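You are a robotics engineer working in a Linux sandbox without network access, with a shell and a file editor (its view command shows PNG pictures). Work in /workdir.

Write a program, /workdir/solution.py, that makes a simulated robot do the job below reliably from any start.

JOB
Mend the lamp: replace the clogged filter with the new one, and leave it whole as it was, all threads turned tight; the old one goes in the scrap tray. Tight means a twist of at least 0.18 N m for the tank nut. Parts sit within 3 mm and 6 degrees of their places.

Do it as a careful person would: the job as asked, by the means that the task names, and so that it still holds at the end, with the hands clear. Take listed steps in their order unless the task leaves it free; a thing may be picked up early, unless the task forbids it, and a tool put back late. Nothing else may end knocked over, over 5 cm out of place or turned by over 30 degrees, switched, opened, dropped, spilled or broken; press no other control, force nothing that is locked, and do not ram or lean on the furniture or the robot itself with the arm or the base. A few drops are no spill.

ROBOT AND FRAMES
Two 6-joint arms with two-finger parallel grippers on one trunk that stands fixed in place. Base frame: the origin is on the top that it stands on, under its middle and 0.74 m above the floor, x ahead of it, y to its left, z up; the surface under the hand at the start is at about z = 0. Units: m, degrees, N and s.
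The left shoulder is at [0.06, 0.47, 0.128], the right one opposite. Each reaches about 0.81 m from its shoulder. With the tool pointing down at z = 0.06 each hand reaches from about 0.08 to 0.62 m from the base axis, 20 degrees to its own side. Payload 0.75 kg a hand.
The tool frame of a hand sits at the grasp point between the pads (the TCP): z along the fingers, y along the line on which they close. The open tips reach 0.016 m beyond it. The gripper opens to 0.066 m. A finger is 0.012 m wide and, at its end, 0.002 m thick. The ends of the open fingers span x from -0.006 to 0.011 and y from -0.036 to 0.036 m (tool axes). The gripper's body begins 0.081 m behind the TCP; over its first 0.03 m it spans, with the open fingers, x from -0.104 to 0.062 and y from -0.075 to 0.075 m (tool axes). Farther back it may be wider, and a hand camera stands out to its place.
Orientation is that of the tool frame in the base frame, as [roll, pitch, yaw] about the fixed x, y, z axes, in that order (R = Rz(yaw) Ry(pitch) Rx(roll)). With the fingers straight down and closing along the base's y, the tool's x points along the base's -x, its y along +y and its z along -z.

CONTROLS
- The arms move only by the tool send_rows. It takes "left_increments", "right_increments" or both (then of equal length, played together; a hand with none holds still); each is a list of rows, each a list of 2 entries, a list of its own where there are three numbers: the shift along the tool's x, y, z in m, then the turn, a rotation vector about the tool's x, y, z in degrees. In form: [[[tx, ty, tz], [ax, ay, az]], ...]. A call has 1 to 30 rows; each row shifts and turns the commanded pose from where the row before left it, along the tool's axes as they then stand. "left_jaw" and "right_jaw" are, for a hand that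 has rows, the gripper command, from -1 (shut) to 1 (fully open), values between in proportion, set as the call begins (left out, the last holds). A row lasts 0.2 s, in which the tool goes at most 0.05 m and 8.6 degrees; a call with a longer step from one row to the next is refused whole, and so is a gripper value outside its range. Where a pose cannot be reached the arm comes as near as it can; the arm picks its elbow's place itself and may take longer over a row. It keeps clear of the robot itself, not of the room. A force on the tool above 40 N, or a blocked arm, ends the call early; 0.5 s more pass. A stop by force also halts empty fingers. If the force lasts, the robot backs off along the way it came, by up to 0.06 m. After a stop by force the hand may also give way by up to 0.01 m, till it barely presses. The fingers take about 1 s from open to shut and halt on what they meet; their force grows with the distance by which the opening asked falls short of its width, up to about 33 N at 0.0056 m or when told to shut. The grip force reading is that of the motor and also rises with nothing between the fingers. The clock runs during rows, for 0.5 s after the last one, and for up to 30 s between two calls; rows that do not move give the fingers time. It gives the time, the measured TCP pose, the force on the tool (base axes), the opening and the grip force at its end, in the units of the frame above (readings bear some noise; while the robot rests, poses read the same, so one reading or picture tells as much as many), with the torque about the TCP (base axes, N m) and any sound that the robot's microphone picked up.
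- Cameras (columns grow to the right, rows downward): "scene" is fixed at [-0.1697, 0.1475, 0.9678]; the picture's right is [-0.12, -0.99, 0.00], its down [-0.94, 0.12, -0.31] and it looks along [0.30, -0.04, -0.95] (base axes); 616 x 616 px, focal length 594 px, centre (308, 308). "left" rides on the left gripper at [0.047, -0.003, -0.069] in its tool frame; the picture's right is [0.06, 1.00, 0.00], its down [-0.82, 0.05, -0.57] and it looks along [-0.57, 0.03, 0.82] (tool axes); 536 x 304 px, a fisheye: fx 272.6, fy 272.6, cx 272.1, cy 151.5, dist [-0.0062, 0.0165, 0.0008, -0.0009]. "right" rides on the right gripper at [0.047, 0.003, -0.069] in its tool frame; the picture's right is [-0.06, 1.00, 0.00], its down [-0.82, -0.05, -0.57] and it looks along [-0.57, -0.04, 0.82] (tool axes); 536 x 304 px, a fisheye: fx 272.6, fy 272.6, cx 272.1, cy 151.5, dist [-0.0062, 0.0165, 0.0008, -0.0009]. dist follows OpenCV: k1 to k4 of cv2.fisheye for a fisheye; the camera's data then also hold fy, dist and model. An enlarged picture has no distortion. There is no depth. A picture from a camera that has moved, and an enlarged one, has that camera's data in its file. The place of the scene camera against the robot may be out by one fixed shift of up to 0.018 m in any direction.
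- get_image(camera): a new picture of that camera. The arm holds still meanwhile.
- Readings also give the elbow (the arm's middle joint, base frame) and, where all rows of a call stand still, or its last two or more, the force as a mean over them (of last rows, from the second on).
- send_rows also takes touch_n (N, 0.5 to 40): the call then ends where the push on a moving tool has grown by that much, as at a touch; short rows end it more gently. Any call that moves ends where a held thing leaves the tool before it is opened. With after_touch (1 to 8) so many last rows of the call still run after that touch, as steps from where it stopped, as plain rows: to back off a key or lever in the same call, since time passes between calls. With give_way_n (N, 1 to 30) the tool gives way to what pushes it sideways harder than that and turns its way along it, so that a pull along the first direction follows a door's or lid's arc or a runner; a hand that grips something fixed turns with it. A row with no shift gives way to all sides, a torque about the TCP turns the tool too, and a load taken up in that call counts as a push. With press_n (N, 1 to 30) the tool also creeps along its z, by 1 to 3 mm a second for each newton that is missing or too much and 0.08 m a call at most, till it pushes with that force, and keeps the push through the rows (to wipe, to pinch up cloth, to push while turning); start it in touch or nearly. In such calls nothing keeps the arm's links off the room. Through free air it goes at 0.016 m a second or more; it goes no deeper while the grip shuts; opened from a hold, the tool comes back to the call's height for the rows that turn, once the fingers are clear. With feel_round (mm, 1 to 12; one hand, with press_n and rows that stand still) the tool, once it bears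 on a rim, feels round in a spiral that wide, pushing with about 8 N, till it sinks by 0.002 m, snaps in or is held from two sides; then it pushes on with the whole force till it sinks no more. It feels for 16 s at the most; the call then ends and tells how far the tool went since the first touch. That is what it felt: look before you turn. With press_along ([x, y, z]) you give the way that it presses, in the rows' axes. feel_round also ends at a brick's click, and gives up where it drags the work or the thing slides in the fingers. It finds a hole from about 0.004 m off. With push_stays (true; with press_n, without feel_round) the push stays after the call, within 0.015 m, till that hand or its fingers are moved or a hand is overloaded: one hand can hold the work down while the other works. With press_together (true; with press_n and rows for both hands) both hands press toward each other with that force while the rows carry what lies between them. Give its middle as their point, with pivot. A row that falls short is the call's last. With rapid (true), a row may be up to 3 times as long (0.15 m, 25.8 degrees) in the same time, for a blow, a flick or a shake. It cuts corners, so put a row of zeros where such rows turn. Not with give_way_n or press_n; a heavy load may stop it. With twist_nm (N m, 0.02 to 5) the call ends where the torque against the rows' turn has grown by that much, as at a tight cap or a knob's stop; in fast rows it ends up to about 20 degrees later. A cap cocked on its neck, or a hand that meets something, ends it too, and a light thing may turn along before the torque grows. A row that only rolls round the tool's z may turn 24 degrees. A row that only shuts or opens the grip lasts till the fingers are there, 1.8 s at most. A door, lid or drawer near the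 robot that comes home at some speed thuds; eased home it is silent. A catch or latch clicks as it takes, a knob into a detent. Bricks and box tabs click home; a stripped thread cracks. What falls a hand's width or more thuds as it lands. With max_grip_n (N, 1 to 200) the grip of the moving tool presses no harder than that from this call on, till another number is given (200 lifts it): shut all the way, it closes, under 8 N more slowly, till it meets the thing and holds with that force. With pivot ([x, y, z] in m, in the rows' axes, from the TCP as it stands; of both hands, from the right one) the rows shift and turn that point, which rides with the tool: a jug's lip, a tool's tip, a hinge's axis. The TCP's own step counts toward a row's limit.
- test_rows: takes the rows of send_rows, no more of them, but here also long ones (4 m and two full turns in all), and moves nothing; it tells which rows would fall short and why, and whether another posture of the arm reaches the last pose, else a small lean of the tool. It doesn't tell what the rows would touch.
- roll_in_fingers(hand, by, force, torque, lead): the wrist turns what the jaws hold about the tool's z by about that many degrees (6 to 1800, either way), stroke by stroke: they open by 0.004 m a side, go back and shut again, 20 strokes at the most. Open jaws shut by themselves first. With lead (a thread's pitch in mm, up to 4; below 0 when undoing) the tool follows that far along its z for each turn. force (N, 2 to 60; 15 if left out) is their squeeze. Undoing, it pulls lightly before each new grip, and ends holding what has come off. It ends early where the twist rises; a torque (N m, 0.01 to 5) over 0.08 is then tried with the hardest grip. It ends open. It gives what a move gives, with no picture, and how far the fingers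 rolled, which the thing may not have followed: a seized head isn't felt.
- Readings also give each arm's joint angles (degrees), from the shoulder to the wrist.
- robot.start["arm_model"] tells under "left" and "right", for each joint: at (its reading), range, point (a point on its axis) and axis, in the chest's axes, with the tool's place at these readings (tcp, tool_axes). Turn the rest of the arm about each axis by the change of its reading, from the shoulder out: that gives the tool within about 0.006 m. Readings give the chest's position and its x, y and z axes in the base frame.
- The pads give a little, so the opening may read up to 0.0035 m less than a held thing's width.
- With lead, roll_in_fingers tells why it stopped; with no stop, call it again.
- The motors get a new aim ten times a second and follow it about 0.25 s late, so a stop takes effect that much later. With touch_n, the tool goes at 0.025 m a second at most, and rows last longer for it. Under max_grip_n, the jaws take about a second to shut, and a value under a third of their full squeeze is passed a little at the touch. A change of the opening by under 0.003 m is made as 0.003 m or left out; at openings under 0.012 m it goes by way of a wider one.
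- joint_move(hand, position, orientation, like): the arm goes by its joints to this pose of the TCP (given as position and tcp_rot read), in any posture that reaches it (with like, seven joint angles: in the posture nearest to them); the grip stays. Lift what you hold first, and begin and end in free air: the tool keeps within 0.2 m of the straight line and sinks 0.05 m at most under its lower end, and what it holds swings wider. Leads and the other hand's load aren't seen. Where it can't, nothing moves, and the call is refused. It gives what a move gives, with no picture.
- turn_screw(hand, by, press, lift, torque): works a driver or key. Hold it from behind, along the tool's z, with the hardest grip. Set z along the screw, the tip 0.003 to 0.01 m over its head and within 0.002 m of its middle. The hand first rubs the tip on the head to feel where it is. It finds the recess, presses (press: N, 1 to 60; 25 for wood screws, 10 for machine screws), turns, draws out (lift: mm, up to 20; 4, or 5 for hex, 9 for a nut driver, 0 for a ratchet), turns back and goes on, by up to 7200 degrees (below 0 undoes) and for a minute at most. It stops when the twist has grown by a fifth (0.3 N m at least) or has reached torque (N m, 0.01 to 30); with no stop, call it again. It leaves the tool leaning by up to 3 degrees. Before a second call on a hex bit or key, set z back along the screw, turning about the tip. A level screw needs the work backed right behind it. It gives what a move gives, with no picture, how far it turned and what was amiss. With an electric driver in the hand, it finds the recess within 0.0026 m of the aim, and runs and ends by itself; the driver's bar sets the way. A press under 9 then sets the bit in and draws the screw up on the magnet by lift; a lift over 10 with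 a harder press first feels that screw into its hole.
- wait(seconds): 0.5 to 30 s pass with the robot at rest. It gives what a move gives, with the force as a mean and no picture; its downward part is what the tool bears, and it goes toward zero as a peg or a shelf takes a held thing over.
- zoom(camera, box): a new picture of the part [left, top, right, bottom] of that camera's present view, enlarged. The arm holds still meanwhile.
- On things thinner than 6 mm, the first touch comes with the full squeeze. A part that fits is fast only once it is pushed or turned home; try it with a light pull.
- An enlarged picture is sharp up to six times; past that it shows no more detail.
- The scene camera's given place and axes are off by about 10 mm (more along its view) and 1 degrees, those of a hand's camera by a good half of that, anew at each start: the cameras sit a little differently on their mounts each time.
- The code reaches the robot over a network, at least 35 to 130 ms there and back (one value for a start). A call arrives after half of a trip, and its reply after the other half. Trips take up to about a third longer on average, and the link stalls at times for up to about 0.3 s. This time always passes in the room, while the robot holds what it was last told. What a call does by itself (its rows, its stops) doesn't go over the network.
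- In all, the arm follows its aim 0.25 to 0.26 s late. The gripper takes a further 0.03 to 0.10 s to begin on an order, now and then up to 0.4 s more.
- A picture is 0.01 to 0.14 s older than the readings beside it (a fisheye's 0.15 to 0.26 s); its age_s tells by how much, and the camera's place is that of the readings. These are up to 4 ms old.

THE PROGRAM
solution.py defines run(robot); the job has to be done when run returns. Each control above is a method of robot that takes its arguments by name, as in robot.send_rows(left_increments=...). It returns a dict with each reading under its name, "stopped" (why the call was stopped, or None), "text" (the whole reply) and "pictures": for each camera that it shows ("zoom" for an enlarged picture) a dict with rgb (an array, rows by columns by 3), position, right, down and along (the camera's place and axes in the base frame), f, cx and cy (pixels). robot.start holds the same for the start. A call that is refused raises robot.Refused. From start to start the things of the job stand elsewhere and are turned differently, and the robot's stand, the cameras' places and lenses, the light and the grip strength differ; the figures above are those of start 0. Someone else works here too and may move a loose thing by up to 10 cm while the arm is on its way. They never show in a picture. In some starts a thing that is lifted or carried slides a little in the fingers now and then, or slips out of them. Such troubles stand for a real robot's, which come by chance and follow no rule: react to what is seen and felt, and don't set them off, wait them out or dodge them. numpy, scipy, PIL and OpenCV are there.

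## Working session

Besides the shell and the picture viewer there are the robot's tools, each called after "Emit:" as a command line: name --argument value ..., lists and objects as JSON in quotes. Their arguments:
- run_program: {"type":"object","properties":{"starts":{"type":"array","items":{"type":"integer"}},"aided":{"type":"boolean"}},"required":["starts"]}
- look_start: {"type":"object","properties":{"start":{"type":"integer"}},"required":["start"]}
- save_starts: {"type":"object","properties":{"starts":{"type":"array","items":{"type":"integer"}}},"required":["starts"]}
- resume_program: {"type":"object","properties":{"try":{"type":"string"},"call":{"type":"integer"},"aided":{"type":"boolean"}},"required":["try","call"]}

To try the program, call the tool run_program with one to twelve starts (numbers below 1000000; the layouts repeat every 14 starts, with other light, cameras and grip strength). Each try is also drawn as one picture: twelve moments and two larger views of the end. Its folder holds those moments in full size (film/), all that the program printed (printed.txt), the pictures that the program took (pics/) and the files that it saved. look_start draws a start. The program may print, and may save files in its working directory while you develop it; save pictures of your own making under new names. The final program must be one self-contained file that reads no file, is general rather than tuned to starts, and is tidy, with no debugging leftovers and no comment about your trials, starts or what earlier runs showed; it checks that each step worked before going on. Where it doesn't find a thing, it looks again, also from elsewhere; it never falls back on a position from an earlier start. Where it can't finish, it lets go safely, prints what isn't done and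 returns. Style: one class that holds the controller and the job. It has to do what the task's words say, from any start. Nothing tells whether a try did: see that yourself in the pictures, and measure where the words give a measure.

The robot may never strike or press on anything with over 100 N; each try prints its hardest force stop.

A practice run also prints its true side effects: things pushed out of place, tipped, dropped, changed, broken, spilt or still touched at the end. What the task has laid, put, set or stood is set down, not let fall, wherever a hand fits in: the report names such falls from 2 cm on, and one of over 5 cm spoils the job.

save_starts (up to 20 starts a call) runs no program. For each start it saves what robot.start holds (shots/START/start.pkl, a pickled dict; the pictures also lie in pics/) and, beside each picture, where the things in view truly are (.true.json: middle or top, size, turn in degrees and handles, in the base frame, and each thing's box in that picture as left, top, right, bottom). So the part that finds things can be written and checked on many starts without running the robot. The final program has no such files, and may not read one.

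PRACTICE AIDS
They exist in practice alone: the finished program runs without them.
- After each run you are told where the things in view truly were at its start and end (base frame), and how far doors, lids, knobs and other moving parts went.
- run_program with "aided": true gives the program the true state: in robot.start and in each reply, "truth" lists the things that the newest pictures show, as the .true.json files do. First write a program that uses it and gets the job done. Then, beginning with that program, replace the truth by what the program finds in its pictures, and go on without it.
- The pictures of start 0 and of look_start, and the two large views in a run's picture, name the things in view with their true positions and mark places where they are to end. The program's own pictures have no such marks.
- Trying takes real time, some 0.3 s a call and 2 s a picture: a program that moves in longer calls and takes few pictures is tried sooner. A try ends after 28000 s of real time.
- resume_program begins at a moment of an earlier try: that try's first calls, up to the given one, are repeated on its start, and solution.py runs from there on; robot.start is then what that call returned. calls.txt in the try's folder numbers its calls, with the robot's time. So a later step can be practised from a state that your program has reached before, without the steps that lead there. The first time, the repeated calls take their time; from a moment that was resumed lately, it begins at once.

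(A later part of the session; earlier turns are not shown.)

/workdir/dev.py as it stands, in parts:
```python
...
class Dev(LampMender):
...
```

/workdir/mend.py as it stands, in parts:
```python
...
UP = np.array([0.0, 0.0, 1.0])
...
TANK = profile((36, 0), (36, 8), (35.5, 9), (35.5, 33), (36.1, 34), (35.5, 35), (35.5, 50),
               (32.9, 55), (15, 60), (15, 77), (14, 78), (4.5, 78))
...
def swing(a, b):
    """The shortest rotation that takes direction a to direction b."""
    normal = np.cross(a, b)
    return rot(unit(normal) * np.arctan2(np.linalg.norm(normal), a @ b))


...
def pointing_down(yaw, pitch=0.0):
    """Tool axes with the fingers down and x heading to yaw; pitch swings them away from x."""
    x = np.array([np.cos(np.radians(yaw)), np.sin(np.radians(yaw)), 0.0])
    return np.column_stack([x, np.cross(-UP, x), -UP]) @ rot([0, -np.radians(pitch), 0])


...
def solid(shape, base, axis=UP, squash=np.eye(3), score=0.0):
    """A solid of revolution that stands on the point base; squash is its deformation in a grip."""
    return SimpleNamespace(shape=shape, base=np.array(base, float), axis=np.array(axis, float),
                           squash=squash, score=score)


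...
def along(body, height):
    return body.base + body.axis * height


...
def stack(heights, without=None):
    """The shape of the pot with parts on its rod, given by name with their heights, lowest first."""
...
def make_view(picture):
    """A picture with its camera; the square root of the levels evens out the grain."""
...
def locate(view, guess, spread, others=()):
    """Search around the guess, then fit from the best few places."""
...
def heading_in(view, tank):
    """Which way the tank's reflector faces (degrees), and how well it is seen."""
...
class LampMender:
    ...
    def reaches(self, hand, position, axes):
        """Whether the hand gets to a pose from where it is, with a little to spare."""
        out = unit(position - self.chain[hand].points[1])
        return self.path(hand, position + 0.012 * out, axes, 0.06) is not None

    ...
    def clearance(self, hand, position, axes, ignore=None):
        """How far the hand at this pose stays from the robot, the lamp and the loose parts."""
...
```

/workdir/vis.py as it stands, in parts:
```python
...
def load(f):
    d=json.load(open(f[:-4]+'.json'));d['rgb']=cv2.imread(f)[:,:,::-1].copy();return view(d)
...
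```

```bash
cd /workdir && cp mend.py solution.py; grep "FOUND\|ADJUST\|DONE" runs/065_start209/log.txt | cut -c1-250; for s in 208 211 212 215; do echo $s; grep "ADJUST" runs/065_start$s/log.txt | cut -c1-140; done
```

```text
34 FOUND left [101.2  62.7   0.4] [ 0.6 -0.9] lean [-3.   1.4  0. ] at [ 83.   68.6 174.9] [88.1  8.4 89.6 -2.8 81.4 88. ] {} cart 103 67 64 y-92 t0; watk 9
39 FOUND right [95.8 69.6  4.5] [0.1 0.9] lean [-0.8  2.7  0. ] at [ 86.9  65.1 174.5] [86.8 38.2 42.9  0.8 96.9 86.9] {} cart 103 67 64 y-92 t0; watk 9
40 DONE find the lamp cart 103 67 64 y-92 t0; watk 98 67 79 y-92 t0; tant 103 67 125 y-92 t0; filr 36 231 21 y-128 t0;
50 DONE find the new filter cart 103 67 64 y-92 t0; watk 98 67 79 y-92 t0; tant 103 67 125 y-92 t0; filr 36 231 21 y-128 t0;
58 FOUND right [96.4 71.9  4.5] [-0.1  0. ] lean [-0.8  1.8  0. ] at [ 81.1  72.6 175.5] [ 87.4  41.7  36.2   1.1 100.5  87.5] {} cart 103 67 64 y-92 t0; watk 9
368 DONE take the nut off cart 101 64 64 y-88 t0; watk 95 63 79 y-88 t0; tant 34 -262 17 y-136 t0; filr 36 231 21 y-128 t0;
378 FOUND left [101.3  57.5   0.7] [ 0.  -0.2] lean [-2.4  0.5  0. ] at [ 89.2  54.9 182.2] [87.  10.9 84.8 -2.1 83.6 87.3] {'nut': array([96.4, 71.9,  4.6])} cart 101 64 64 y-88 t0; watk 9
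427 DONE take the tank off cart 101 64 64 y-88 t0; watk 148 270 49 y-118 t0; tant 34 -262 17 y-136 t0; filp 101 64 64 y-88 t0; filr 36 231 21 y-128 t0;
437 FOUND right [95.4 68.9  3.2] [-1.5  0.3] lean [-0.8  1.8  0. ] at [ 83.2  70.4 183.1] [ 87.2  41.1  35.9   1.  101.2  87.4] {'nut': array([96.4, 71.9,  4.6]), 'tank': array([101.3,  57.5,   0.7])} cart 101 64 64 y-88 t0; watk 1
495 DONE take the cup off cart 101 64 64 y-88 t0; watk 148 270 49 y-118 t0; tant 34 -262 17 y-136 t0; filp 148 -211 18 y-118 t0; filr 36 231 21 y-128 t0; clor 101 65 59 y-88 t0;
509 FOUND left [101.4  58.1  -0. ] [-0. -0.] lean [-2.4  0.5  0. ] at [ 91.7  55.6 181.2] [86.8 10.9 85.1 -2.5 83.5 87.2] {'nut': array([96.4, 71.9,  4.6]), 'tank': array([101.3,  57.5,   0.7])} cart 101 64 64 y-88 t0; watk 1
571 DONE lay the clogged filter in the scrap tray cart 101 65 64 y-88 t0; watk 148 270 49 y-118 t0; tant 34 -262 17 y-136 t0; filp 148 -211 18 y-118 t0; filr 36 231 21 y-128 t0; clor 295 180 15 y-121 t0;
646 DONE put the new filter on cart 100 65 64 y-88 t0; watk 148 270 49 y-118 t0; tant 34 -262 17 y-136 t0; filp 148 -211 18 y-118 t0; filr 100 65 59 y-100 t0; clor 295 180 15 y-121 t0;
765 DONE put the cup back cart 100 65 64 y-88 t0; watk 148 270 49 y-118 t0; tant 34 -262 17 y-136 t0; filp 100 65 64 y-90 t0; filr 100 65 59 y-101 t0; clor 295 180 15 y-121 t0;
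852 DONE put the tank back cart 100 65 64 y-88 t0; watk 96 65 79 y-90 t0; tant 34 -262 17 y-136 t0; filp 100 65 64 y-90 t0; filr 100 65 59 y-101 t0; clor 295 180 15 y-121 t0;
858 FOUND left [100.7  59.3   0.7] [ 0.2 -0.3] lean [-2.4  0.5  0. ] at [ 88.6  59.2 178.5] [87.2 10.6 85.9 -2.4 83.5 87.4] {'nut': array([96.4, 71.9,  4.6]), 'tank': array([101.3,  57.5,   0.7])} cart 100 65 64 y-88 t0; watk 9
862 DONE turn the tank as it was cart 100 65 64 y-88 t0; watk 96 65 79 y-90 t0; tant 34 -262 17 y-136 t0; filp 100 65 64 y-90 t0; filr 100 65 59 y-101 t0; clor 295 180 15 y-121 t0;
1264 DONE screw the nut on tight cart 101 55 64 y-95 t0; watk 95 56 79 y-98 t0; tant 101 55 125 y-90 t0; filp 101 56 64 y-99 t0; filr 101 56 59 y-110 t0; clor 295 180 15 y-121 t0;
1270 FOUND right [93.3 61.3  4.9] [ 0.1 -0.1] lean [-0.8  1.8  0. ] at [ 80.   62.7 182. ] [87.5 38.  41.7  0.8 98.6 87.8] {'nut': array([96.4, 71.9,  4.6]), 'tank': array([101.3,  57.5,   0.7])} cart 101 55 64 y-95 t0; watk 9
1272 ADJUST right nut [ 3.1 10.7  0. ] 5.8 [93.3 61.3  4.6] cart 101 55 64 y-95 t0; watk 95 56 79 y-98 t0; tant 101 55 125 y-90 t0; filp 101 56 64 y-99 t0; filr 101 56 59 y-110 t0; clor 295 180 15 y-121 t0;
1317 FOUND left [108.6  50.3   0.7] [-0.   0.2] lean [-2.4  0.5  0. ] at [ 89.   51.4 180.4] [87.2 12.1 83.5 -2.5 84.4 87.5] {'nut': array([96.4, 71.9,  4.6]), 'tank': array([101.3,  57.5,   0.7])} cart 109 57 64 y-78 t0; watk 1
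1328 FOUND right [101.4  62.9   4.7] [ 0.1 -0.1] lean [-0.8  1.8  0. ] at [ 89.7  60.3 178.4] [86.4 37.6 43.   0.9 98.  86.6] {'nut': array([96.4, 71.9,  4.6]), 'tank': array([101.3,  57.5,   0.7])} cart 109 57 64 y-78 t0; watk 1
1332 ADJUST right nut [-5.1  9.   0. ] -11.8 [101.4  62.9   4.6] cart 109 57 64 y-78 t0; watk 103 56 79 y-80 t0; tant 109 57 125 y-71 t0; filp 109 57 64 y-81 t0; filr 109 57 59 y-92 t0; clor 295 180 15 y-121 t0;
1375 ADJUSTED cart 104 65 64 y-89 t0; watk 99 66 79 y-92 t0; tant 104 65 125 y-83 t0; filp 104 66 64 y-93 t0; filr 104 66 59 y-104 t0; clor 295 180 15 y-121 t0;
1381 FOUND right [96.9 70.9  4.9] [0.1 0. ] lean [-0.8  1.8  0. ] at [ 86.5  62.2 183.3] [86.8 37.2 42.9  1.  97.5 86.5] {'nut': array([96.4, 71.9,  4.6]), 'tank': array([101.3,  57.5,   0.7])} cart 104 65 64 y-89 t0; watk 9
1383 ADJUST right nut [-0.6  1.   0. ] 88.4 [96.9 70.9  4.6] cart 104 65 64 y-89 t0; watk 99 66 79 y-92 t0; tant 104 65 125 y-83 t0; filp 104 66 64 y-93 t0; filr 104 66 59 y-104 t0; clor 295 180 15 y-121 t0;
1444 ADJUSTED cart 102 65 64 y-39 t0; watk 98 62 79 y-42 t0; tant 102 65 125 y-33 t0; filp 101 66 64 y-43 t0; filr 101 66 59 y-54 t0; clor 295 180 15 y-121 t0;
1450 FOUND right [94.6 71.5  4.9] [-0.1 -0.3] lean [-0.8  1.8  0. ] at [ 85.1  71.5 183. ] [ 86.9  41.6  34.9   1.1 101.6  86.8] {'nut': array([96.4, 71.9,  4.6]), 'tank': array([101.3,  57.5,   0.7])} cart 102 65 64 y-39 t0; watk 9
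1452 ADJUST right nut [1.8 0.4 0. ] -50.2 [94.6 71.5  4.6] cart 102 65 64 y-39 t0; watk 98 62 79 y-42 t0; tant 102 65 125 y-33 t0; filp 101 66 64 y-43 t0; filr 101 66 59 y-54 t0; clor 295 180 15 y-121 t0;
1510 ADJUSTED cart 105 66 64 y-78 t0; watk 100 66 79 y-81 t0; tant 105 66 125 y-72 t0; filp 105 67 64 y-82 t0; filr 106 67 59 y-93 t0; clor 295 180 15 y-121 t0;
1516 FOUND right [98.3 71.9  4.9] [ 0.2 -0.1] lean [-0.8  1.8  0. ] at [ 82.3  72.  181.4] [ 87.2  41.3  35.9   1.2 100.8  87.6] {'nut': array([96.4, 71.9,  4.6]), 'tank': array([101.3,  57.5,   0.7])} cart 105 66 64 y-78 t0; watk 1
1518 ADJUST right nut [-1.9 -0.   0. ] -11.8 [98.3 71.9  4.6] cart 105 66 64 y-78 t0; watk 100 66 79 y-81 t0; tant 105 66 125 y-72 t0; filp 105 67 64 y-82 t0; filr 106 67 59 y-93 t0; clor 295 180 15 y-121 t0;
1567 ADJUSTED cart 104 65 64 y-90 t0; watk 98 66 79 y-93 t0; tant 104 65 125 y-84 t0; filp 104 66 64 y-94 t0; filr 104 66 59 y-105 t0; clor 295 180 15 y-121 t0;
1572 FOUND right [96.7 71.8  4.8] [-0.1 -0.4] lean [-0.8  1.8  0. ] at [ 87.1  73.3 179.7] [ 86.8  42.3  34.4   1.1 101.6  87. ] {'nut': array([96.4, 71.9,  4.6]), 'tank': array([101.3,  57.5,   0.7])} cart 104 65 64 y-90 t0; watk 9
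1574 DONE stand the lamp as it was cart 104 65 64 y-90 t0; watk 98 66 79 y-93 t0; tant 104 65 125 y-84 t0; filp 104 66 64 y-94 t0; filr 104 66 59 y-105 t0; clor 295 180 15 y-121 t0;
208
1164 ADJUST right nut [ 2.6 -0.9  0. ] -1.9 [191.7 -27.    4.4] cart 186 -21 64 y-70 t0; watk 181 -23 79 y-69 t0; tant 186 -21 125 y62 t0; f
1223 ADJUSTED cart 188 -22 64 y-71 t0; watk 183 -23 79 y-71 t0; tant 188 -22 125 y60 t0; filp 188 -22 64 y-71 t0; filr 188 -22 59 y-60 t0; c
211
821 ADJUST right tank [0. 0. 0.] 15.6 [167.8 -36.5   1.9] cart 169 -33 64 y-83 t0; watk 164 -32 79 y-97 t0; tant 6 -273 17 y-10 t0; filp 168
873 ADJUSTED cart 169 -33 64 y-83 t0; watk 164 -34 79 y-81 t0; tant 6 -273 17 y-10 t0; filp 168 -33 64 y-98 t0; filr 169 -33 59 y124 t0; clo
1214 ADJUST right nut [4.4 4.1 0. ] -2.3 [166.1 -38.6   1.9] cart 168 -34 64 y-84 t0; watk 163 -35 79 y-82 t0; tant 168 -34 125 y42 t0; filp
1281 ADJUSTED cart 173 -31 64 y-86 t0; watk 167 -32 79 y-84 t0; tant 173 -31 125 y41 t0; filp 173 -31 64 y-101 t0; filr 173 -31 59 y122 t0; 
212
914 ADJUST right tank [ 0. -0.  0.] -71.2 [162.3  16.2  -4.9] cart 167 16 64 y-90 t0; watk 166 11 79 y-20 t0; tant -38 -248 17 y-129 t0; fil
948 ADJUSTED cart 167 15 64 y-90 t0; watk 162 13 79 y-71 t0; tant -38 -248 17 y-129 t0; filp 168 14 64 y-18 t0; filr 168 14 59 y37 t0; clor 
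958 ADJUST right tank [0. 0. 0.] -18.6 [162.1  14.5  -4.9] cart 167 15 64 y-90 t0; watk 162 13 79 y-71 t0; tant -38 -248 17 y-129 t0; filp 1
992 ADJUSTED cart 167 15 64 y-91 t0; watk 162 14 79 y-88 t0; tant -38 -248 17 y-129 t0; filp 168 14 64 y-18 t0; filr 168 14 59 y36 t0; clor 
1002 ADJUST right tank [0. 0. 0.] -2.8 [161.8  13.8  -4.9] cart 167 15 64 y-91 t0; watk 162 14 79 y-88 t0; tant -38 -248 17 y-129 t0; filp 1
1030 ADJUSTED cart 167 14 64 y-91 t0; watk 162 14 79 y-92 t0; tant -38 -248 17 y-129 t0; filp 168 14 64 y-18 t0; filr 168 14 59 y36 t0; clor
1381 ADJUST right nut [ 4.2 10.   0. ] -2.0 [161.9   9.8  -4.9] cart 167 10 64 y-93 t0; watk 162 10 79 y-93 t0; tant 167 10 125 y-79 t0; fil
1421 ADJUSTED cart 171 20 64 y-95 t0; watk 166 20 79 y-94 t0; tant 171 20 125 y-81 t0; filr 171 20 59 y32 t0; clor 292 182 15 y-153 t0;
215
1296 ADJUST right nut [-0.1  2.9  0. ] -0.0 [159.9 -69.9   2. ] cart 156 -59 64 y-88 t0; watk 151 -59 79 y-87 t0; tant 156 -59 125 y-89 t0; 
1321 ADJUSTED cart 156 -56 64 y-89 t0; watk 151 -56 79 y-87 t0; tant 156 -56 125 y-90 t0; filp 156 -55 64 y-86 t0; filr 156 -56 59 y134 t0; 
```

```bash
cd /workdir && ls runs/064_start209/pics | tail -5; ls runs/064_start209/pics | head -5; tail -2 runs/064_start209/calls.txt; cmp <(head -300 runs/064_start209/calls.txt) <(head -300 runs/065_start209/calls.txt); grep -n "sits" runs/065_start212/log.txt | cut -c1-200
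```

```text
982_zoom.png
985_zoom.json
985_zoom.png
993_zoom.json
993_zoom.png
000_left.json
000_left.png
000_right.json
000_right.png
000_scene.json
1535 1542.0 s send_rows
1536 1545.8 s send_rows
/dev/fd/63 /dev/fd/62 differ: byte 23, line 2
326:639 n184 sits r | 0.57 [172.6  16.8   1.1] t[ 4.4 -0.4] | 0.56 [176.1  16.9  48.8] t[ 4.4 -0.8] 47.87 0.62
404:757 n238 sits l | 0.55 [154.   14.3  -2.9] t[-0.7  1.6] | 0.72 [153.5  16.   53. ] t[-1.   1.5] 55.93 0.95
477:904 n279 sits l | 0.48 [154.2  14.6  -1.7] t[-0.8  2.7] | 0.47 [154.1  17.6  37.9] t[-1.   1.8] 39.7 0.97
```

```bash
cd /workdir && grep " heading " runs/065_start209/log.txt | cut -c1-200; grep -n "def heading_in" -B14 -A26 mend.py; python3 - <<'E'
import glob,re
import numpy as np
rows=[]
for f in sorted(glob.glob('runs/0[4-6]*/log.txt')):
    last=-99;grp=[]
    for l in open(f):
        if ' heading ' in l and l.split()[2]=='heading':
            p=l.split();n=int(p[0])
            if n-last>6 and grp: rows.append((f,grp));grp=[]
            grp.append((n,p[1],p[3],float(p[-2]),float(p[-1])));last=n
    if grp: rows.append((f,grp))
print(len(rows))
b=np.array([max(g[4] for g in grp) for f,grp in rows]);print(np.percentile(b,[0,1,5,25,50,75]))
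for f,g in rows:
    if max(x[4] for x in g)<0.22: print(f[5:17],g)
E
```

```text
60 n8 heading r | 0.55 [96.  72.1 44.6] t[ 0.2 -0.1] | 0.00 [60.1 73.1 75.8] t[-57.3   1.8] 178.24 0.53
382 n86 heading l | 0.65 [100.5  56.6  40.7] t[ 0.2 -0. ] | 0.00 [64.6 57.5 72. ] t[-57.3   1.5] 178.54 0.52
776 n254 heading l | 0.62 [155.  262.1  11.6] t[0.1 0.1] | 0.00 [124.4 280.9  42.7] t[-48.9  29.9] 148.6 0.61
862 n281 heading l | 0.64 [100.3  58.3  40.7] t[ 0.2 -0. ] | 0.00 [64.5 60.3 71.9] t[-57.2   3.2] 176.76 0.59
1272 n383 heading r | 0.58 [93.3 61.2 44.8] t[ 0.1 -0.1] | 0.00 [57.7 65.8 76. ] t[-56.8   7.5] 172.46 0.5
1332 n392 heading r | 0.52 [101.5  62.5  44.8] t[ 0.1 -0.1] | 0.00 [66.1 56.1 75.9] t[-56.4 -10. ] 190.08 0.55
1383 n400 heading r | 0.63 [96.9 70.9 44.9] t[ 0.1 -0. ] | 0.00 [ 97.1 106.9  76. ] t[ 0.2 57.3] 89.83 0.21
1452 n407 heading r | 0.66 [94.4 71.2 44.7] t[ 0.1 -0.1] | 0.00 [70.5 44.2 75.8] t[-38.  -42.9] 228.44 0.49
1518 n413 heading r | 0.55 [98.5 71.9 44.8] t[ 0.1 -0.2] | 0.00 [63.1 65.6 75.9] t[-56.4 -10. ] 190.03 0.55
1574 n421 heading r | 0.60 [96.5 71.4 44.8] t[ 0.1 -0.2] | 0.00 [60.6 73.5 75.9] t[-57.2   3.5] 176.48 0.24
591-                               for k in np.argsort(agreement)[-12:] if agreement[k] > 0.1]
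592-    found = []
593-    for body in sorted(candidates, key=lambda candidate: -candidate.score):
594-        gaps = [np.linalg.norm(middle_of(body) - middle_of(other)) for other in found]
595-        if len(found) < count and min(gaps, default=1) > 1.2 * body.shape[:, 0].max() and allowed(body):
596-            found.append(body)
597-    return found
598-
599-
600-def reflector(tank, heading):
601-    out = swing(UP, tank.axis) @ rot(UP * np.radians(heading))[:, 0]
602-    return solid(REFLECTOR, along(tank, REFLECTOR_AT[1]) + out * REFLECTOR_AT[0], out)
603-
604-
605:def heading_in(view, tank):
606-    """Which way the tank's reflector faces (degrees), and how well it is seen."""
607-    headings, scores = np.arange(0, 360, 2), []
608-    for heading in headings:
609-        points, tangents = outline(reflector(tank, heading), view.eye, 0.002, [tank])
610-        keep = in_sight(view, points) if len(points) else np.zeros(0, bool)
611-        scores.append(match(view, points[keep], tangents[keep], np.zeros((1, 3)), 1.5)[0] * keep.sum() / 80)
612-    best = np.argmax(scores)
613-    return headings[best] + 2 * peak(np.roll(scores, 1 - best)[None], np.array([1]))[0], scores[best]
614-
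615-
616-def table_grid(height, stretch=TABLE):
617-    x, y = np.meshgrid(np.arange(*stretch[:2], CELL), np.arange(*stretch[2:], CELL), indexing="ij")
618-    return np.dstack([x, y, np.full(x.shape, height)])
619-
620-
621-def patches(view, colour, height):
622-    """The connected patches of a colour on the table's grid, the largest first."""
623-    pixels = project(view, table_grid(height))
624-    tint = coloured(cv2.GaussianBlur(view.rgb, (0, 0), 1), colour) * view.free
625-    cells = cv2.morphologyEx(sample(tint, pixels)[..., 0], cv2.MORPH_OPEN, np.ones((3, 3), np.uint8))
626-    count, labels, stats, _ = cv2.connectedComponentsWithStats(cells, connectivity=4)
627-    return [labels == k for k in sorted(range(1, count), key=lambda k: -stats[k, 4]) if stats[k, 4] > 300]
628-
629-
630-def rim_of(patch):
631-    return cv2.convexHull(table_grid(0)[patch][:, :2].astype(np.float32))
533
[0.21 0.25 0.28 0.34 0.4  0.49]
065_start209 [(1383, 'n400', 'r', 89.83, 0.21)]
```

```bash
cd /workdir && python3 - <<'E'
import cv2,numpy as np
ims=[cv2.imread(f'runs/065_start209/n{k}_heading.jpg') for k in ('008','392','400','421')]
ims=[cv2.resize(i,(520,int(i.shape[0]*520/i.shape[1]))) for i in ims]
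h=max(i.shape[0] for i in ims);ims=[cv2.copyMakeBorder(i,0,h-i.shape[0],0,4,0) for i in ims]
cv2.imwrite('m_head.png',np.vstack([np.hstack(ims[:2]),np.hstack(ims[2:])]))
E
```

```text
(no output)
```

View /workdir/m_head.png

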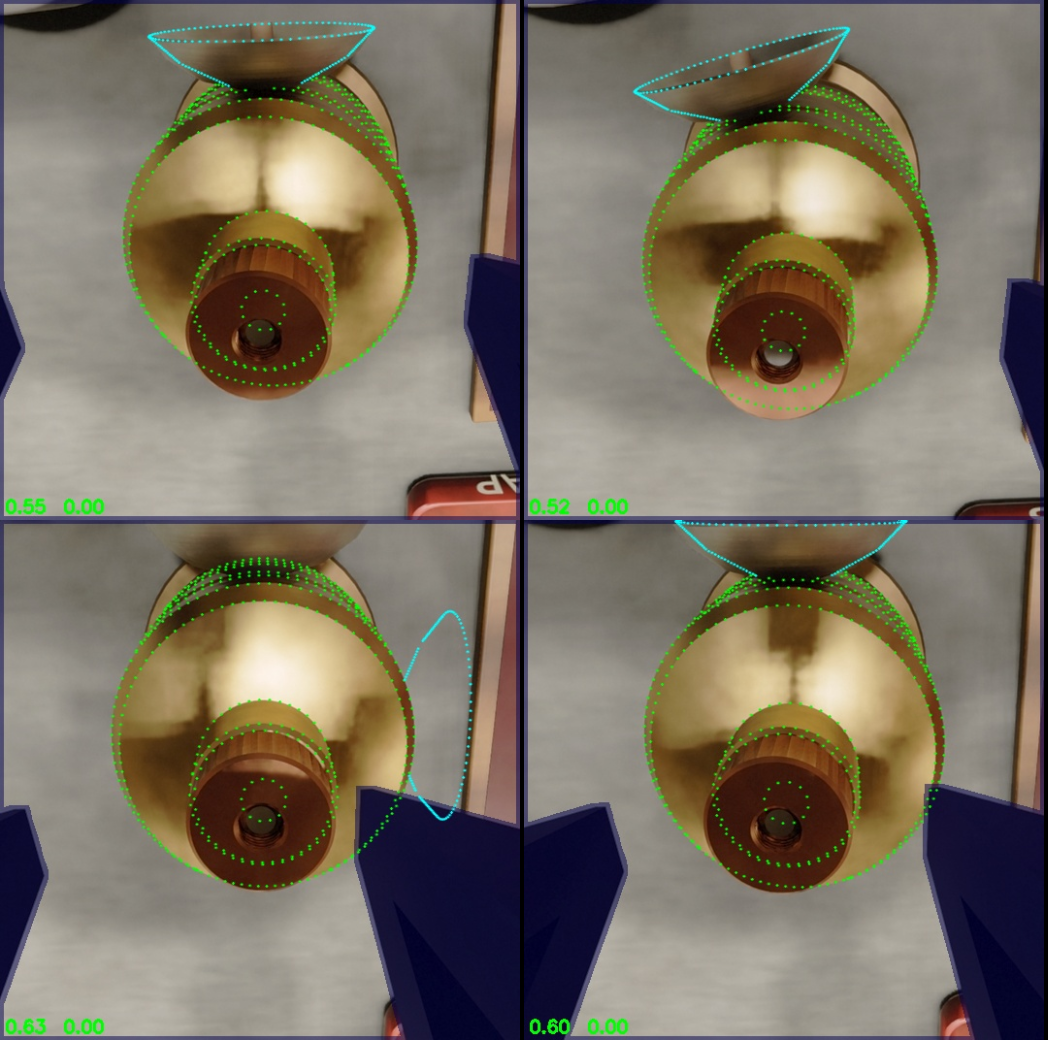

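```bash
cd /workdir && grep -n "def look_at" -A26 mend.py; grep -n "def clearance" -A22 mend.py;  grep -n "def reaches" -A10 mend.py; grep -n "def travel" -A32 mend.py; cat > t23.py <<'E'
import pickle,glob,sys
import numpy as np
from dev import *
f=glob.glob('runs/065_start209/snap_*on_tight.pkl')[0]
b=Dev.__new__(Dev);b.__dict__.update(pickle.load(open(f,'rb')))
b.state=pickle.load(open(glob.glob('shots/*/start.pkl')[0],'rb'))
b.state['left_position']=[.14,.3,.25]
tank=solid(TANK,[.0969,.0709,.045])
for hand in ['right']:
  for yaw in (180,240,120,210,150):
    axes=pointing_down(yaw)
    for h in (.15,.17,.19):
        pose=along(tank,h)+0.022*axes[:,0],axes
        print(hand,yaw,h,b.reaches(hand,*pose),round(b.clearance(hand,*pose,'lamp'),3))
E
python3 t23.py; grep -c . runs/065_start209/calls.txt; sed -n '1376,1384p;54,61p' runs/065_start209/calls.txt
```

```text
945:    def look_at(self, hand, bodies, margin):
946-        """An enlarged picture of these solids and of the margin (m) around them."""
947-        lens = self.lens[hand]
948-        self.put_on_hand(lens, hand)
949-        size = np.array(lens.free.shape[::-1])
950-        points = np.vstack([outline(body, lens.eye, 0.006)[0] for body in bodies])
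951-        pixels = np.clip(project(lens, points), 0, size)
952-        spare = lens.focal * margin / np.linalg.norm(points - lens.eye, axis=1).mean()
953-        half = int(np.clip(np.ptp(pixels, axis=0).max() / 2 + spare, 40, size[1] / 2))
954-        u, v = np.clip((pixels.min(0) + pixels.max(0)) / 2, half, size - half).astype(int).tolist()
955-        return self.snap(hand, [u - half, v - half, u + half, v + half])
956-
957-    def calibrate(self, hand):
958-        """Find where the hand's camera really sits from the look of its own fingers."""
959-        views, openings = [], []
960-        width, height = self.lens[hand].free.shape[::-1]
961-        for opening in (0.02, 0.045, FULL_OPENING):
962-            self.set_jaw(hand, opening)
963-            views.append(self.snap(hand, [width // 2 - 130, 10, width // 2 + 130, 270]))
964-            views[-1].eye, views[-1].axes = self.mount[hand]
965-            openings.append(self.opening(hand))
966-        met = fit_mount(views, openings)
967-        if met > 0.7:
968-            self.mount[hand] = views[0].eye, views[0].axes
969-        return met
970-
971-    # ---- finding things
788:    def clearance(self, hand, position, axes, ignore=None):
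789-        """How far the hand at this pose stays from the robot, the lamp and the loose parts."""
790-        points = position + HULL @ axes.T
791-        things = [(np.zeros(3), TRUNK_RADIUS, 1.0)]
792-        things += [(chain.points[0], SHOULDER_RADIUS, 0.2) for chain in self.chain.values()]
793-        if ignore != "lamp":
794-            things += [(self.stand[hand], POT[0, 0], 0.07),
795-                       (self.stand[hand], 0.05 if "tank" in self.on_rod else 0.02, ROD_TOP)]
796-        things += [(body.base, PARTS[name].spread, body.base[2] + PARTS[name].height)
797-                   for name, body in self.loose.items() if name != ignore]
798-        gaps = [np.where(points[:, 2] < top + 0.012, np.linalg.norm((points - base)[:, :2], axis=1) - radius, 1)
799-                for base, radius, top in things]
800-        return min(np.min(gaps), np.min(np.where(points[:, 1] < 0.08, FRONT - points[:, 0], 1)))
801-
802-    def glide(self, hand, position, axes=None, stride=0.025, **options):
803-        path = self.path(hand, np.array(position, float), self.pose(hand)[1] if axes is None else axes, stride)
804-        if path is None:
805-            raise Setback(f"the {hand} hand cannot reach {np.round(position, 2)}")
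806-        return self.follow(hand, path, **options)
807-
808-    def move(self, hand, position, axes=None, stride=0.025):
809-        """A straight move that nothing is expected to stop."""
810-        stopped = self.glide(hand, position, axes, stride)
776:    def reaches(self, hand, position, axes):
777-        """Whether the hand gets to a pose from where it is, with a little to spare."""
778-        out = unit(position - self.chain[hand].points[1])
779-        return self.path(hand, position + 0.012 * out, axes, 0.06) is not None
780-
781-    def permitted(self, hand, position, axes):
782-        """Whether the robot, which keeps clear of itself, would take the hand to a pose."""
783-        start, turn, _ = forward(self.chain[hand], self.command[hand])
784-        spin = rotvec(turn.T @ self.levelling(hand, position).T @ axes)
785-        rows = [[((position - start) @ turn).tolist(), np.degrees(spin).tolist()]]
786-        return "fall short" not in self.call("test_rows", **{f"{hand}_increments": rows})["text"]
864:    def travel(self, hand, position, axes):
865-        """Go to a pose by way of the safe height."""
866-        position, (at, turn), height = np.array(position, float), self.pose(hand), self.safe_height(hand)
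867-        if np.linalg.norm((position - at)[:2]) > 0.03 or angle(turn[:, 2], axes[:, 2]) > 45:
868-            if at[2] < height - 0.004:
869-                self.stretch(hand, np.r_[at[:2], height], turn, 0.025)
870-            if abs(yaw_of(axes) - yaw_of(turn)) > 150:
871-                self.stretch(hand, np.r_[(at + position)[:2] / 2, max(height, at[2])], pointing_down(180), 0.035)
872-            if position[2] < height - 0.004:
873-                self.stretch(hand, np.r_[position[:2], height], axes, 0.035)
874-        self.move(hand, position, axes, 0.035)
875-
876-    def roll(self, hand, degrees, step=20, **options):
877-        """Turn the tool about its own axis."""
878-        count = int(abs(degrees) / step) + 1
879-        chain, before = self.chain[hand], self.joints(hand)[5]
880-        stopped = self.send(hand, [[[0, 0, 0], [0, 0, degrees / count]]] * count, **options)
881-        now = self.joints(hand)
882-        self.command[hand][5] = now[5] - joint_lag(chain, now, np.full(6, now[5] - before))[5]
883-        return stopped
884-
885-    def bear_down(self, hand, effort):
886-        """Push the tool down with shoulder and elbow, by some 15 N for an effort of one.
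887-        Returns the commands of these joints that take the push away again."""
888-        chain, q, command = self.chain[hand], self.joints(hand), self.command[hand].copy()
889-        down = -np.sign(forward(chain, q)[2][2, 1:3])
890-        relaxed = command[1:3].copy()
891-        command[1:3] = q[1:3] - joint_lag(chain, q, np.r_[0, down, 0, 0, 0])[1:3]
892-        command[1:3] += effort * np.radians([0.9, 1.3]) * down
893-        self.play(hand, [command])
894-        return relaxed
895-
896-    def bear_down_with(self, hand, newtons):
right 180 0.15 False -0.016
right 180 0.17 False -0.016
right 180 0.19 False -0.016
right 240 0.15 True -0.002
right 240 0.17 True -0.002
right 240 0.19 False -0.002
right 120 0.15 False 0.017
right 120 0.17 False 0.017
right 120 0.19 False 0.017
right 210 0.15 True -0.002
right 210 0.17 False -0.002
right 210 0.19 False -0.002
right 150 0.15 False 0.014
right 150 0.17 False 0.014
right 150 0.19 False 0.014
1578
54 61.3 s get_image
55 63.4 s send_rows
56 65.8 s send_rows
57 66.9 s wait
58 67.0 s zoom
59 67.7 s get_image
60 67.8 s zoom
61 72.1 s send_rows
1376 1364.9 s get_image
1377 1365.7 s send_rows
1378 1369.5 s send_rows
1379 1371.0 s send_rows
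1380 1372.1 s wait
1381 1372.2 s zoom
1382 1372.9 s get_image
1383 1373.0 s zoom
1384 1373.5 s get_image
```

```bash
cd /workdir && python3 - <<'E'
import glob,json,cv2,numpy as np
from mend import *
d='runs/064_start209/pics/'
fs=sorted(glob.glob(d+'*_zoom.json'),key=lambda f:int(f.split('/')[-1].split('_')[0]))
print(json.load(open(fs[-1])))
sel=[]
for f in fs:
    n=int(f.split('/')[-1].split('_')[0]);j=json.load(open(f))
    if (n>1150 or n<64) and j['position'][2]>.238 and j['position'][0]<.07 and abs(j['position'][1]-.065)<.03:
        j['rgb']=cv2.imread(f[:-4]+'png')[:,:,::-1];v=make_view(j)
        t=locate(v,solid(TANK,[.092,.066,.045]),(.008,.004,3))
        print(n,np.round(j['position'],3),np.round(t.base*1000,1),round(t.score,2),np.round(heading_in(v,t),2));sel.append(f[:-4]+'png')
E
sed -n '/^1272 ADJUST/,/^1375 /p' runs/065_start209/log.txt | cut -c1-190
```

```text
{'position': [0.1002, 0.3107, 0.1565], 'right': [0.9987, 0.0504, -0.0017], 'down': [0.0108, -0.1801, 0.9836], 'along': [0.0492, -0.9823, -0.1805], 'f': 605.1, 'cx': 297.2, 'cy': 406.2, 'age_s': 0.212}
41 [0.034 0.067 0.242] [96.8 61.3 50.7] 0.54 [174.47   0.51]
46 [0.039 0.065 0.244] [86.  67.1 47. ] 0.62 [178.03   0.5 ]
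1215 [0.036 0.06  0.249] [85.9 52.9 46.9] 0.56 [176.57   0.47]
1218 [0.029 0.058 0.26 ] [86.  53.  46.9] 0.53 [176.52   0.47]
1226 [0.064 0.091 0.241] [83.  59.3 46.7] 0.44 [175.7    0.33]
1287 [0.036 0.058 0.254] [85.2 66.8 47.1] 0.6 [178.41   0.52]
1288 [0.036 0.058 0.254] [85.2 66.7 47.2] 0.61 [91.01  0.3 ]
1296 [0.047 0.066 0.239] [86.3 65.6 46.7] 0.61 [70.2   0.11]
1360 [0.036 0.072 0.253] [86.3 69.  47. ] 0.59 [227.4    0.56]
1361 [0.036 0.072 0.253] [86.3 69.  46.9] 0.63 [227.21   0.5 ]
1397 [0.04  0.066 0.254] [86.1 67.8 47.1] 0.63 [60.9   0.28]
1398 [0.04  0.066 0.254] [86.  67.8 47.2] 0.64 [60.79  0.26]
1467 [0.036 0.072 0.255] [85.  67.  46.7] 0.61 [229.14   0.55]
1468 [0.036 0.072 0.255] [85.1 67.  46.7] 0.65 [229.01   0.52]
1535 [0.035 0.073 0.251] [86.2 65.8 46.8] 0.55 [178.55   0.56]
1536 [0.035 0.073 0.251] [86.1 65.8 46.8] 0.56 [178.58   0.55]
1272 ADJUST right nut [ 3.1 10.7  0. ] 5.8 [93.3 61.3  4.6] cart 101 55 64 y-95 t0; watk 95 56 79 y-98 t0; tant 101 55 125 y-90 t0; filp 101 56 64 y-99 t0; filr 101 56 59 y-110 t0; clor 295 
1277 n384 recognise l | 0.63 [95.7 52.5  0.7] t[-1.7  1. ] lamp 0.88
1281 n385 track r | 0.63 [93.6 61.5  4.8] t[ 0.1 -0.1] | 0.68 [ 93.9  60.8 121.9] t[-0.  -0.1]
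   miss [ 0.1 -1.4 -6.8] 0.7
1284 n386 track r | 0.64 [93.8 61.6  4.7] t[ 0.  -0.2] | 0.67 [ 93.9  60.8 121.8] t[-0.1 -0.2]
   miss [-0.2  0.1 -2.8] 0.38
1287 n387 track r | 0.59 [93.5 61.6  4.5] t[-0.  -0.1] | 0.73 [ 93.5  60.9 121.7] t[-0.  -0.1]
   miss [0.4 0.2 0.5] 0.04
1292 adjust r p [ 93.5  60.2 148.7] F [ -1. -13. -14.] Tz -0.03 w 27.1 g 33 0.61 [ 3.1 11.5 -5.5] [-0.2 -0.5] 2.22 times; it has
1295 adjust r p [ 98.6  70.9 146. ] F [ -1.9 -29.5  -6.5] Tz -0.08 w 27.1 g 33 0.58 [ 2.7 11.6 -3.4] [2.3 4.5] 2.13 times; it has
1298 adjust r p [ 99.   73.9 147.4] F [ 3.1 22.5  5.4] Tz -0.05 w 27.4 g 33 0.57 [ 2.2 11.4 -4.3] [2.4 5.9] 2.13 times; it has
1301 adjust r p [ 96.2  71.1 148.3] F [ 2.2 17.9  3.9] Tz -0.03 w 28.1 g 33 0.6 [ 1.5 11.4 -3.7] [1.2 5.3] 2.13 times; it has
1304 adjust r p [ 96.2  69.7 149.1] F [ 2.5 13.6  5.9] Tz -0.11 w 28.1 g 33 0.58 [ 0.6 11.2 -3.7] [1.  5.3] 2.13 times; it has
1307 adjust r p [ 96.2  69.3 150.9] F [ 3.1 11.1  7.8] Tz -0.09 w 28.4 g 33 0.58 [-0.4 10.9 -4.1] [0.7 5.8] 2.13 times; it has
1308 TEXT stopped in row 2 (right hand): the held thing left the tool; the commanded pose is now the measured one
Setback: the nut slipped out of the fingers.
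1308 RECOVER cart 102 71 72 y-79 t13; watk 95 74 86 y-82 t13; tant 97 84 131 y-73 t13; filp 102 72 72 y-83 t13; filr 103 70 66 y-94 t13; clor 295 180 15 y-121 t0; [('left', array([100.7, 218
1317 n388 recognise l | 0.47 [108.6  50.3   0.7] t[-0.   0.2] lamp 0.95
1317 FOUND left [108.6  50.3   0.7] [-0.   0.2] lean [-2.4  0.5  0. ] at [ 89.   51.4 180.4] [87.2 12.1 83.5 -2.5 84.4 87.5] {'nut': array([96.4, 71.9,  4.6]), 'tank': array([101.3,  57.5,  
1322 n389 recognise l | 0.67 [104.   54.4  -0.6] t[-1.7  0.7] lamp 0.97
1323 n390 sits l | 0.67 [104.   54.4  -0.6] t[-1.7  0.6] | 0.50 [100.4  56.2 117.2] t[-1.7  0.3] 117.91 0.93
1328 n391 recognise r | 0.47 [101.4  62.9   4.7] t[ 0.1 -0.1] lamp 0.83
1328 FOUND right [101.4  62.9   4.7] [ 0.1 -0.1] lean [-0.8  1.8  0. ] at [ 89.7  60.3 178.4] [86.4 37.6 43.   0.9 98.  86.6] {'nut': array([96.4, 71.9,  4.6]), 'tank': array([101.3,  57.5, 
1332 n392 heading r | 0.52 [101.5  62.5  44.8] t[ 0.1 -0.1] | 0.00 [66.1 56.1 75.9] t[-56.4 -10. ] 190.08 0.55
1332 align r p [ 79.7  62.9 194.2] F [ 0.9 -8.4 -1.4] Tz 0.00 w 66.0 g 0 [-5.1  9.   0. ] -11.84 2.68 times; it has
1332 ADJUST right nut [-5.1  9.   0. ] -11.8 [101.4  62.9   4.6] cart 109 57 64 y-78 t0; watk 103 56 79 y-80 t0; tant 109 57 125 y-71 t0; filp 109 57 64 y-81 t0; filr 109 57 59 y-92 t0; clor
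1337 n393 recognise l | 0.66 [103.8  54.4  -0.6] t[-1.8  0.6] lamp 0.91
1341 n394 track r | 0.61 [101.6  63.1   4.8] t[ 0.  -0.2] | 0.64 [101.8  62.2 121.8] t[-0.1 -0.2]
   miss [ 0.1 -1.4 -6.6] 0.75
1344 n395 track r | 0.60 [101.9  62.9   4.6] t[-0.  -0.1] | 0.63 [102.   62.3 121.7] t[-0.1 -0.1]
   miss [-0.9 -0.2  0.9] 0.33
1347 n396 track r | 0.59 [101.6  63.4   4.4] t[ 0.  -0.2] | 0.71 [101.8  62.7 121.6] t[-0.  -0.2]
   miss [ 0.4  0.8 -0.9] 0.25
1350 n397 track r | 0.58 [101.5  63.2   4.4] t[ 0.  -0.1] | 0.70 [101.8  62.6 121.6] t[-0.  -0.1]
   miss [ 0.4  1.  -0.9] 0.23
1353 n398 track r | 0.58 [101.5  63.2   4.4] t[-0.  -0.2] | 0.72 [101.7  62.4 121.6] t[-0.  -0.2]
   miss [ 0.3 -0.2 -0.9] 0.46
1358 adjust r p [101.2  61.5 149.9] F [ -0.3 -15.5 -15.4] Tz 0.02 w 26.4 g 33 0.63 [-5.   9.9 -5.8] [-0.3  0. ] 2.25 times; it has
1361 adjust r p [ 98.7  70.5 144.4] F [ -0.8 -28.3 -11.7] Tz -0.02 w 26.4 g 33 0.64 [-2.6  1.8 -0.5] [0.  0.7] 2.12 times; it has
1364 adjust r p [ 95.5  74.  144.9] F [ -1.5 -29.2 -15.9] Tz -0.06 w 26.4 g 33 0.64 [ 2.  -1.7 -0.7] [0.6 0.7] 2.12 times; it has
1367 adjust r p [ 96.5  73.1 149.5] F [ -2.2 -27.3 -17. ] Tz 0.00 w 26.4 g 33 0.62 [ 0.5 -0.2 -5.1] [0.3 0.8] 2.12 times; it has
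1370 adjust r p [ 96.6  73.7 144.7] F [ -0.3 -27.8  -6. ] Tz 0.01 w 26.4 g 32 0.64 [-0.8  0.1 -1. ] [0.  1.4] 2.12 times; it has
1373 adjust r p [ 96.8  72.7 144.7] F [ 4.5 27.   4.3] Tz -0.01 w 26.4 g 33 0.65 [-0.9  0.  -0.6] [-0.   0.9] 2.12 times; it has
1375 ADJUSTED cart 104 65 64 y-89 t0; watk 99 66 79 y-92 t0; tant 104 65 125 y-83 t0; filp 104 66 64 y-93 t0; filr 104 66 59 y-104 t0; clor 295 180 15 y-121 t0;
```

```bash
cd /workdir && python3 - <<'E'
import glob,json,cv2,numpy as np
from mend import *
d='runs/064_start209/pics/'
fs=sorted(glob.glob(d+'*_zoom.json'),key=lambda f:int(f.split('/')[-1].split('_')[0]))
shape=stack({'old filter':.048,'cup':.056,'tank':.04,'nut':.118})
for f in fs:
    n=int(f.split('/')[-1].split('_')[0]);j=json.load(open(f))
    if 44<n<80 or n in(1215,1218,1287,1360,1397,1467,1535):
        j['rgb']=cv2.imread(f[:-4]+'png')[:,:,::-1];v=make_view(j)
        t=locate(v,solid(shape,[.088,.066,.006]),(.008,.004,3))
        e=v.eye;lev=e+swing(t.axis,UP)@(t.base-e)
        print(n,np.round(j['position'],3),np.round(t.base*1000,1),np.round(np.degrees(t.axis[:2]),1),round(t.score,2),'levelled',np.round(lev*1000,1))
E
python3 - <<'E'
import glob
for f in sorted(glob.glob('/workdir/runs/0[4-6]*/log.txt')):
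    last=-99;grp=[];rows=[]
    for l in open(f):
        if ' heading ' in l and l.split()[2]=='heading':
            p=l.split();n=int(p[0])
            if n-last>6 and grp: rows.append(grp);grp=[]
            grp.append((n,p[1],p[3],float(p[-2]),float(p[-1])));last=n
    rows.append(grp)
    for g in rows:
        if len(g)>1: print(f[14:26],g)
E
grep -n "def adjust" -A50 src/g_steps.py | grep -n note
```

```text
46 [0.039 0.065 0.244] [85.5 68.5  6.9] [ 1.  -2.1] 0.53 levelled [89.4 59.9  7.7]
52 [0.036 0.216 0.321] [72.6 48.2  6. ] [0. 0.] 0.0 levelled [72.6 48.2  6. ]
55 [-0.024  0.226  0.247] [74.  47.2  4.7] [0. 0.] 0.0 levelled [74.  47.2  4.7]
65 [0.035 0.073 0.244] [85.7 68.9  6.7] [ 0.9 -2.1] 0.48 levelled [89.3 60.3  7.8]
66 [0.035 0.073 0.244] [85.7 68.8  6.7] [ 0.9 -2. ] 0.51 levelled [89.3 60.5  7.8]
71 [0.1   0.312 0.155] [106.6  79.8  -2.3] [-4.3 -0.3] 0.68 levelled [94.8 79.  -1.2]
76 [0.074 0.112 0.24 ] [83.3 77.8  6.7] [-0.1 -0.8] 0.39 levelled [82.7 74.4  7.2]
79 [0.076 0.111 0.23 ] [85.  72.2  1.4] [-0.8  0.8] 0.33 levelled [81.7 75.3  0.8]
1215 [0.036 0.06  0.249] [85.2 54.5  6.9] [ 1.1 -2.2] 0.45 levelled [89.7 45.1  8.3]
1218 [0.029 0.058 0.26 ] [85.8 53.8  6.7] [ 0.8 -1.8] 0.45 levelled [89.3 45.9  7.7]
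1287 [0.036 0.058 0.254] [84.8 67.9  7.1] [ 0.8 -1.9] 0.48 levelled [88.5 59.8  7.7]
1360 [0.036 0.072 0.253] [86.6 70.1  7. ] [ 0.4 -1.9] 0.5 levelled [88.5 61.8  7.6]
1397 [0.04  0.066 0.254] [85.7 68.9  7. ] [ 0.8 -1.9] 0.5 levelled [89.3 60.8  7.7]
1467 [0.036 0.072 0.255] [85.4 68.   6.7] [ 0.4 -1.9] 0.5 levelled [87.3 59.9  7.4]
1535 [0.035 0.073 0.251] [85.5 67.3  6.8] [ 1.1 -2.2] 0.45 levelled [90.  58.   8.1]
17:107-            self.note("adjust", hand, None, [], body.score, error * 1000, np.degrees(body.axis - self.rest.axis)[:2])
40:130-            self.note("align", found.hand, None, [], shift * 1000, turn)
```

```bash
cd /workdir && grep -n "scene" mend.py; sed -n 908,944p mend.py; sed -n 971,1048p mend.py; ls runs/065_start209/pics | grep scene | tail -3; python3 - <<'E'
import glob,cv2,numpy as np
ims=[]
for s in (209,208,211,212,215):
    fs=sorted(glob.glob(f'/workdir/runs/065_start{s}/pics/*_scene.png'),key=lambda f:int(f.split('/')[-1].split('_')[0]))
    ims.append(np.vstack([cv2.resize(cv2.imread(f),(380,380)) for f in (fs[0],fs[2])]))
cv2.imwrite('/workdir/m_scene.png',np.hstack(ims))
E
```

```text
    def twist(self, hand):
        """The torque with which the wrist turns clockwise."""
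        return -np.array(self.state[f"{hand}_torque"]) @ self.read_pose(hand)[1][:, 2]

    def ease_off(self, hand, relaxed):
        """End the push and the wrist's twist."""
        command = self.command[hand].copy()
        command[1:3], command[5] = relaxed, self.joints(hand)[5]
        self.play(hand, [command])

    def set_jaw(self, hand, opening, force=200):
        jaw = float(np.clip(2 * opening / FULL_OPENING - 1, -1, 1))
        self.send(hand, [[[0, 0, 0], [0, 0, 0]]], **{f"{hand}_jaw": jaw}, max_grip_n=force)

    # ---- looking

    def snap(self, camera, box=None):
        """A picture, or the enlarged box, taken once the arms are at rest."""
        if not self.settled:
            self.call("wait", seconds=0.5)
            self.settled = True
        if box is None:
            view = make_view(self.call("get_image", camera=camera)["pictures"][camera])
        else:
            view = make_view(self.call("zoom", camera=camera, box=box)["pictures"]["zoom"])
        if camera in SIDE:
            self.put_on_hand(view, camera)
            if box is None and self.held[camera]:
                mask_solid(view, self.in_hand(camera))
            mask_fingers(view, self.opening(camera), *self.pose(camera))
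        return view

    def put_on_hand(self, view, hand):
        (position, axes), (eye, turn) = self.pose(hand), self.mount[hand]
        view.eye, view.axes = position + axes @ eye, turn @ axes.T

    # ---- finding things

    def go_lookout(self, hand, name):
        position, yaw, pitch = LOOKOUTS[name]
        self.travel(hand, np.array(position) * [1, SIDE[hand], 1], pointing_down(yaw * SIDE[hand], pitch))

    def withdraw(self, hand):
        """Take the hand out of the other one's way."""
        position, axes = self.pose(hand)
        if position[1] * SIDE[hand] < 0.2 or position[2] < 0.2:
            self.go_lookout(hand, "below")

    def plausible(self, hand, name, body):
        """Whether a thing can be there: on the table, and not in the robot's stand, in the lamp or
        behind the front."""
        middle, radius = middle_of(body), body.shape[0, 0]
        feet = [(np.zeros(3), 0.06)] + [(chain.points[0], SHOULDER_RADIUS + 0.02) for chain in self.chain.values()]
        feet += [(self.stand[hand], 0.02 + radius)] * (name in PARTS)
        return (abs(lowest(body)) < 0.05 and (middle[0] < FRONT + 0.02 or middle[1] > 0.08)
                and (middle[0] - radius > REAR or not lies(body))
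                and all(np.linalg.norm((middle - foot)[:2]) > gap for foot, gap in feet))

    def recognise(self, hand, name, guess, spread):
        """The lamp or a loose part as the hand's camera sees it near the guess, or None.  The
        colour has to agree, unless the thing clearly stands there."""
        view = self.look_at(hand, [guess], 2 * spread[0] + 0.006)
        if name in PARTS:
            body = locate_loose(view, guess, spread)
        else:
            body = locate(view, guess, (*spread, 4))
            body = max(body, locate(view, moved(guess, body.base), (*spread, 4)), key=lambda found: found.score)
        fits = body.score > (0.35 if name in ("lamp", "tank") else 0.42) and self.plausible(hand, name, body)
        clearly = body.score > 0.6 and not lies(body)
        return body if fits and (clearly or colour_share(view, body, self.colour(name)) > 0.3) else None

    def colour(self, name):
        return PARTS[name].colour if name in PARTS else "brass"

    def scan(self, hand, name):
        """What looks like the lamp or a loose part in all that the hand's camera shows, the best first."""
        def allowed(guess):
            return self.plausible(hand, name, guess) and all(
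                np.linalg.norm((middle_of(guess) - middle_of(body))[:2]) > 0.03
                for other, body in self.loose.items() if other != name)
        shape = PARTS[name].shape if name in PARTS else stack(self.on_rod)
        attitudes = [[(0, 0)], toppled(shape)] if name in PARTS else [[(0, 0)]]
        view, found = self.snap(hand), []
        for group in attitudes:
            templates = [resting(shape, np.zeros(3), *attitude) for attitude in group]
            for guess in sweep(view, templates, self.colour(name), 4, allowed):
                body = self.recognise(hand, name, guess, (0.006, 0.015))
                if body and body.score > 0.5 and not lies(body):
                    return [body]
                found += [body] if body else []
        return sorted(found, key=lambda body: -body.score)

    def search(self, first_hand, name):
        """Yield the sightings of a thing from one lookout after the other, each with the hand that saw it."""
        for lookout in sorted(LOOKOUTS, key=lambda other: other != ("board" if name in PARTS else "middle")):
            for hand in (first_hand, OTHER[first_hand]):
                self.withdraw(OTHER[hand])
                self.go_lookout(hand, lookout)
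                for body in self.scan(hand, name):
                    yield body, hand

    def get_ready(self, hand):
        """Rise clear of the table's things, and calibrate the hand's camera."""
        position, axes = self.pose(hand)
        for height in (0.31, 0.295, 0.28):
            if position[2] < height and self.path(hand, np.r_[position[:2], height], axes):
                self.move(hand, np.r_[position[:2], height])
                break
        self.move(hand, (0.16, 0.24 * SIDE[hand], 0.29), pointing_down(180))
        for lookout in ("below", "ahead", "middle", "board"):
            self.go_lookout(hand, lookout)
            if self.calibrate(hand) > 0.7:
                return
        raise Setback(f"the {hand} camera does not show its fingers clearly")
910_scene.png
914_scene.json
914_scene.png
```

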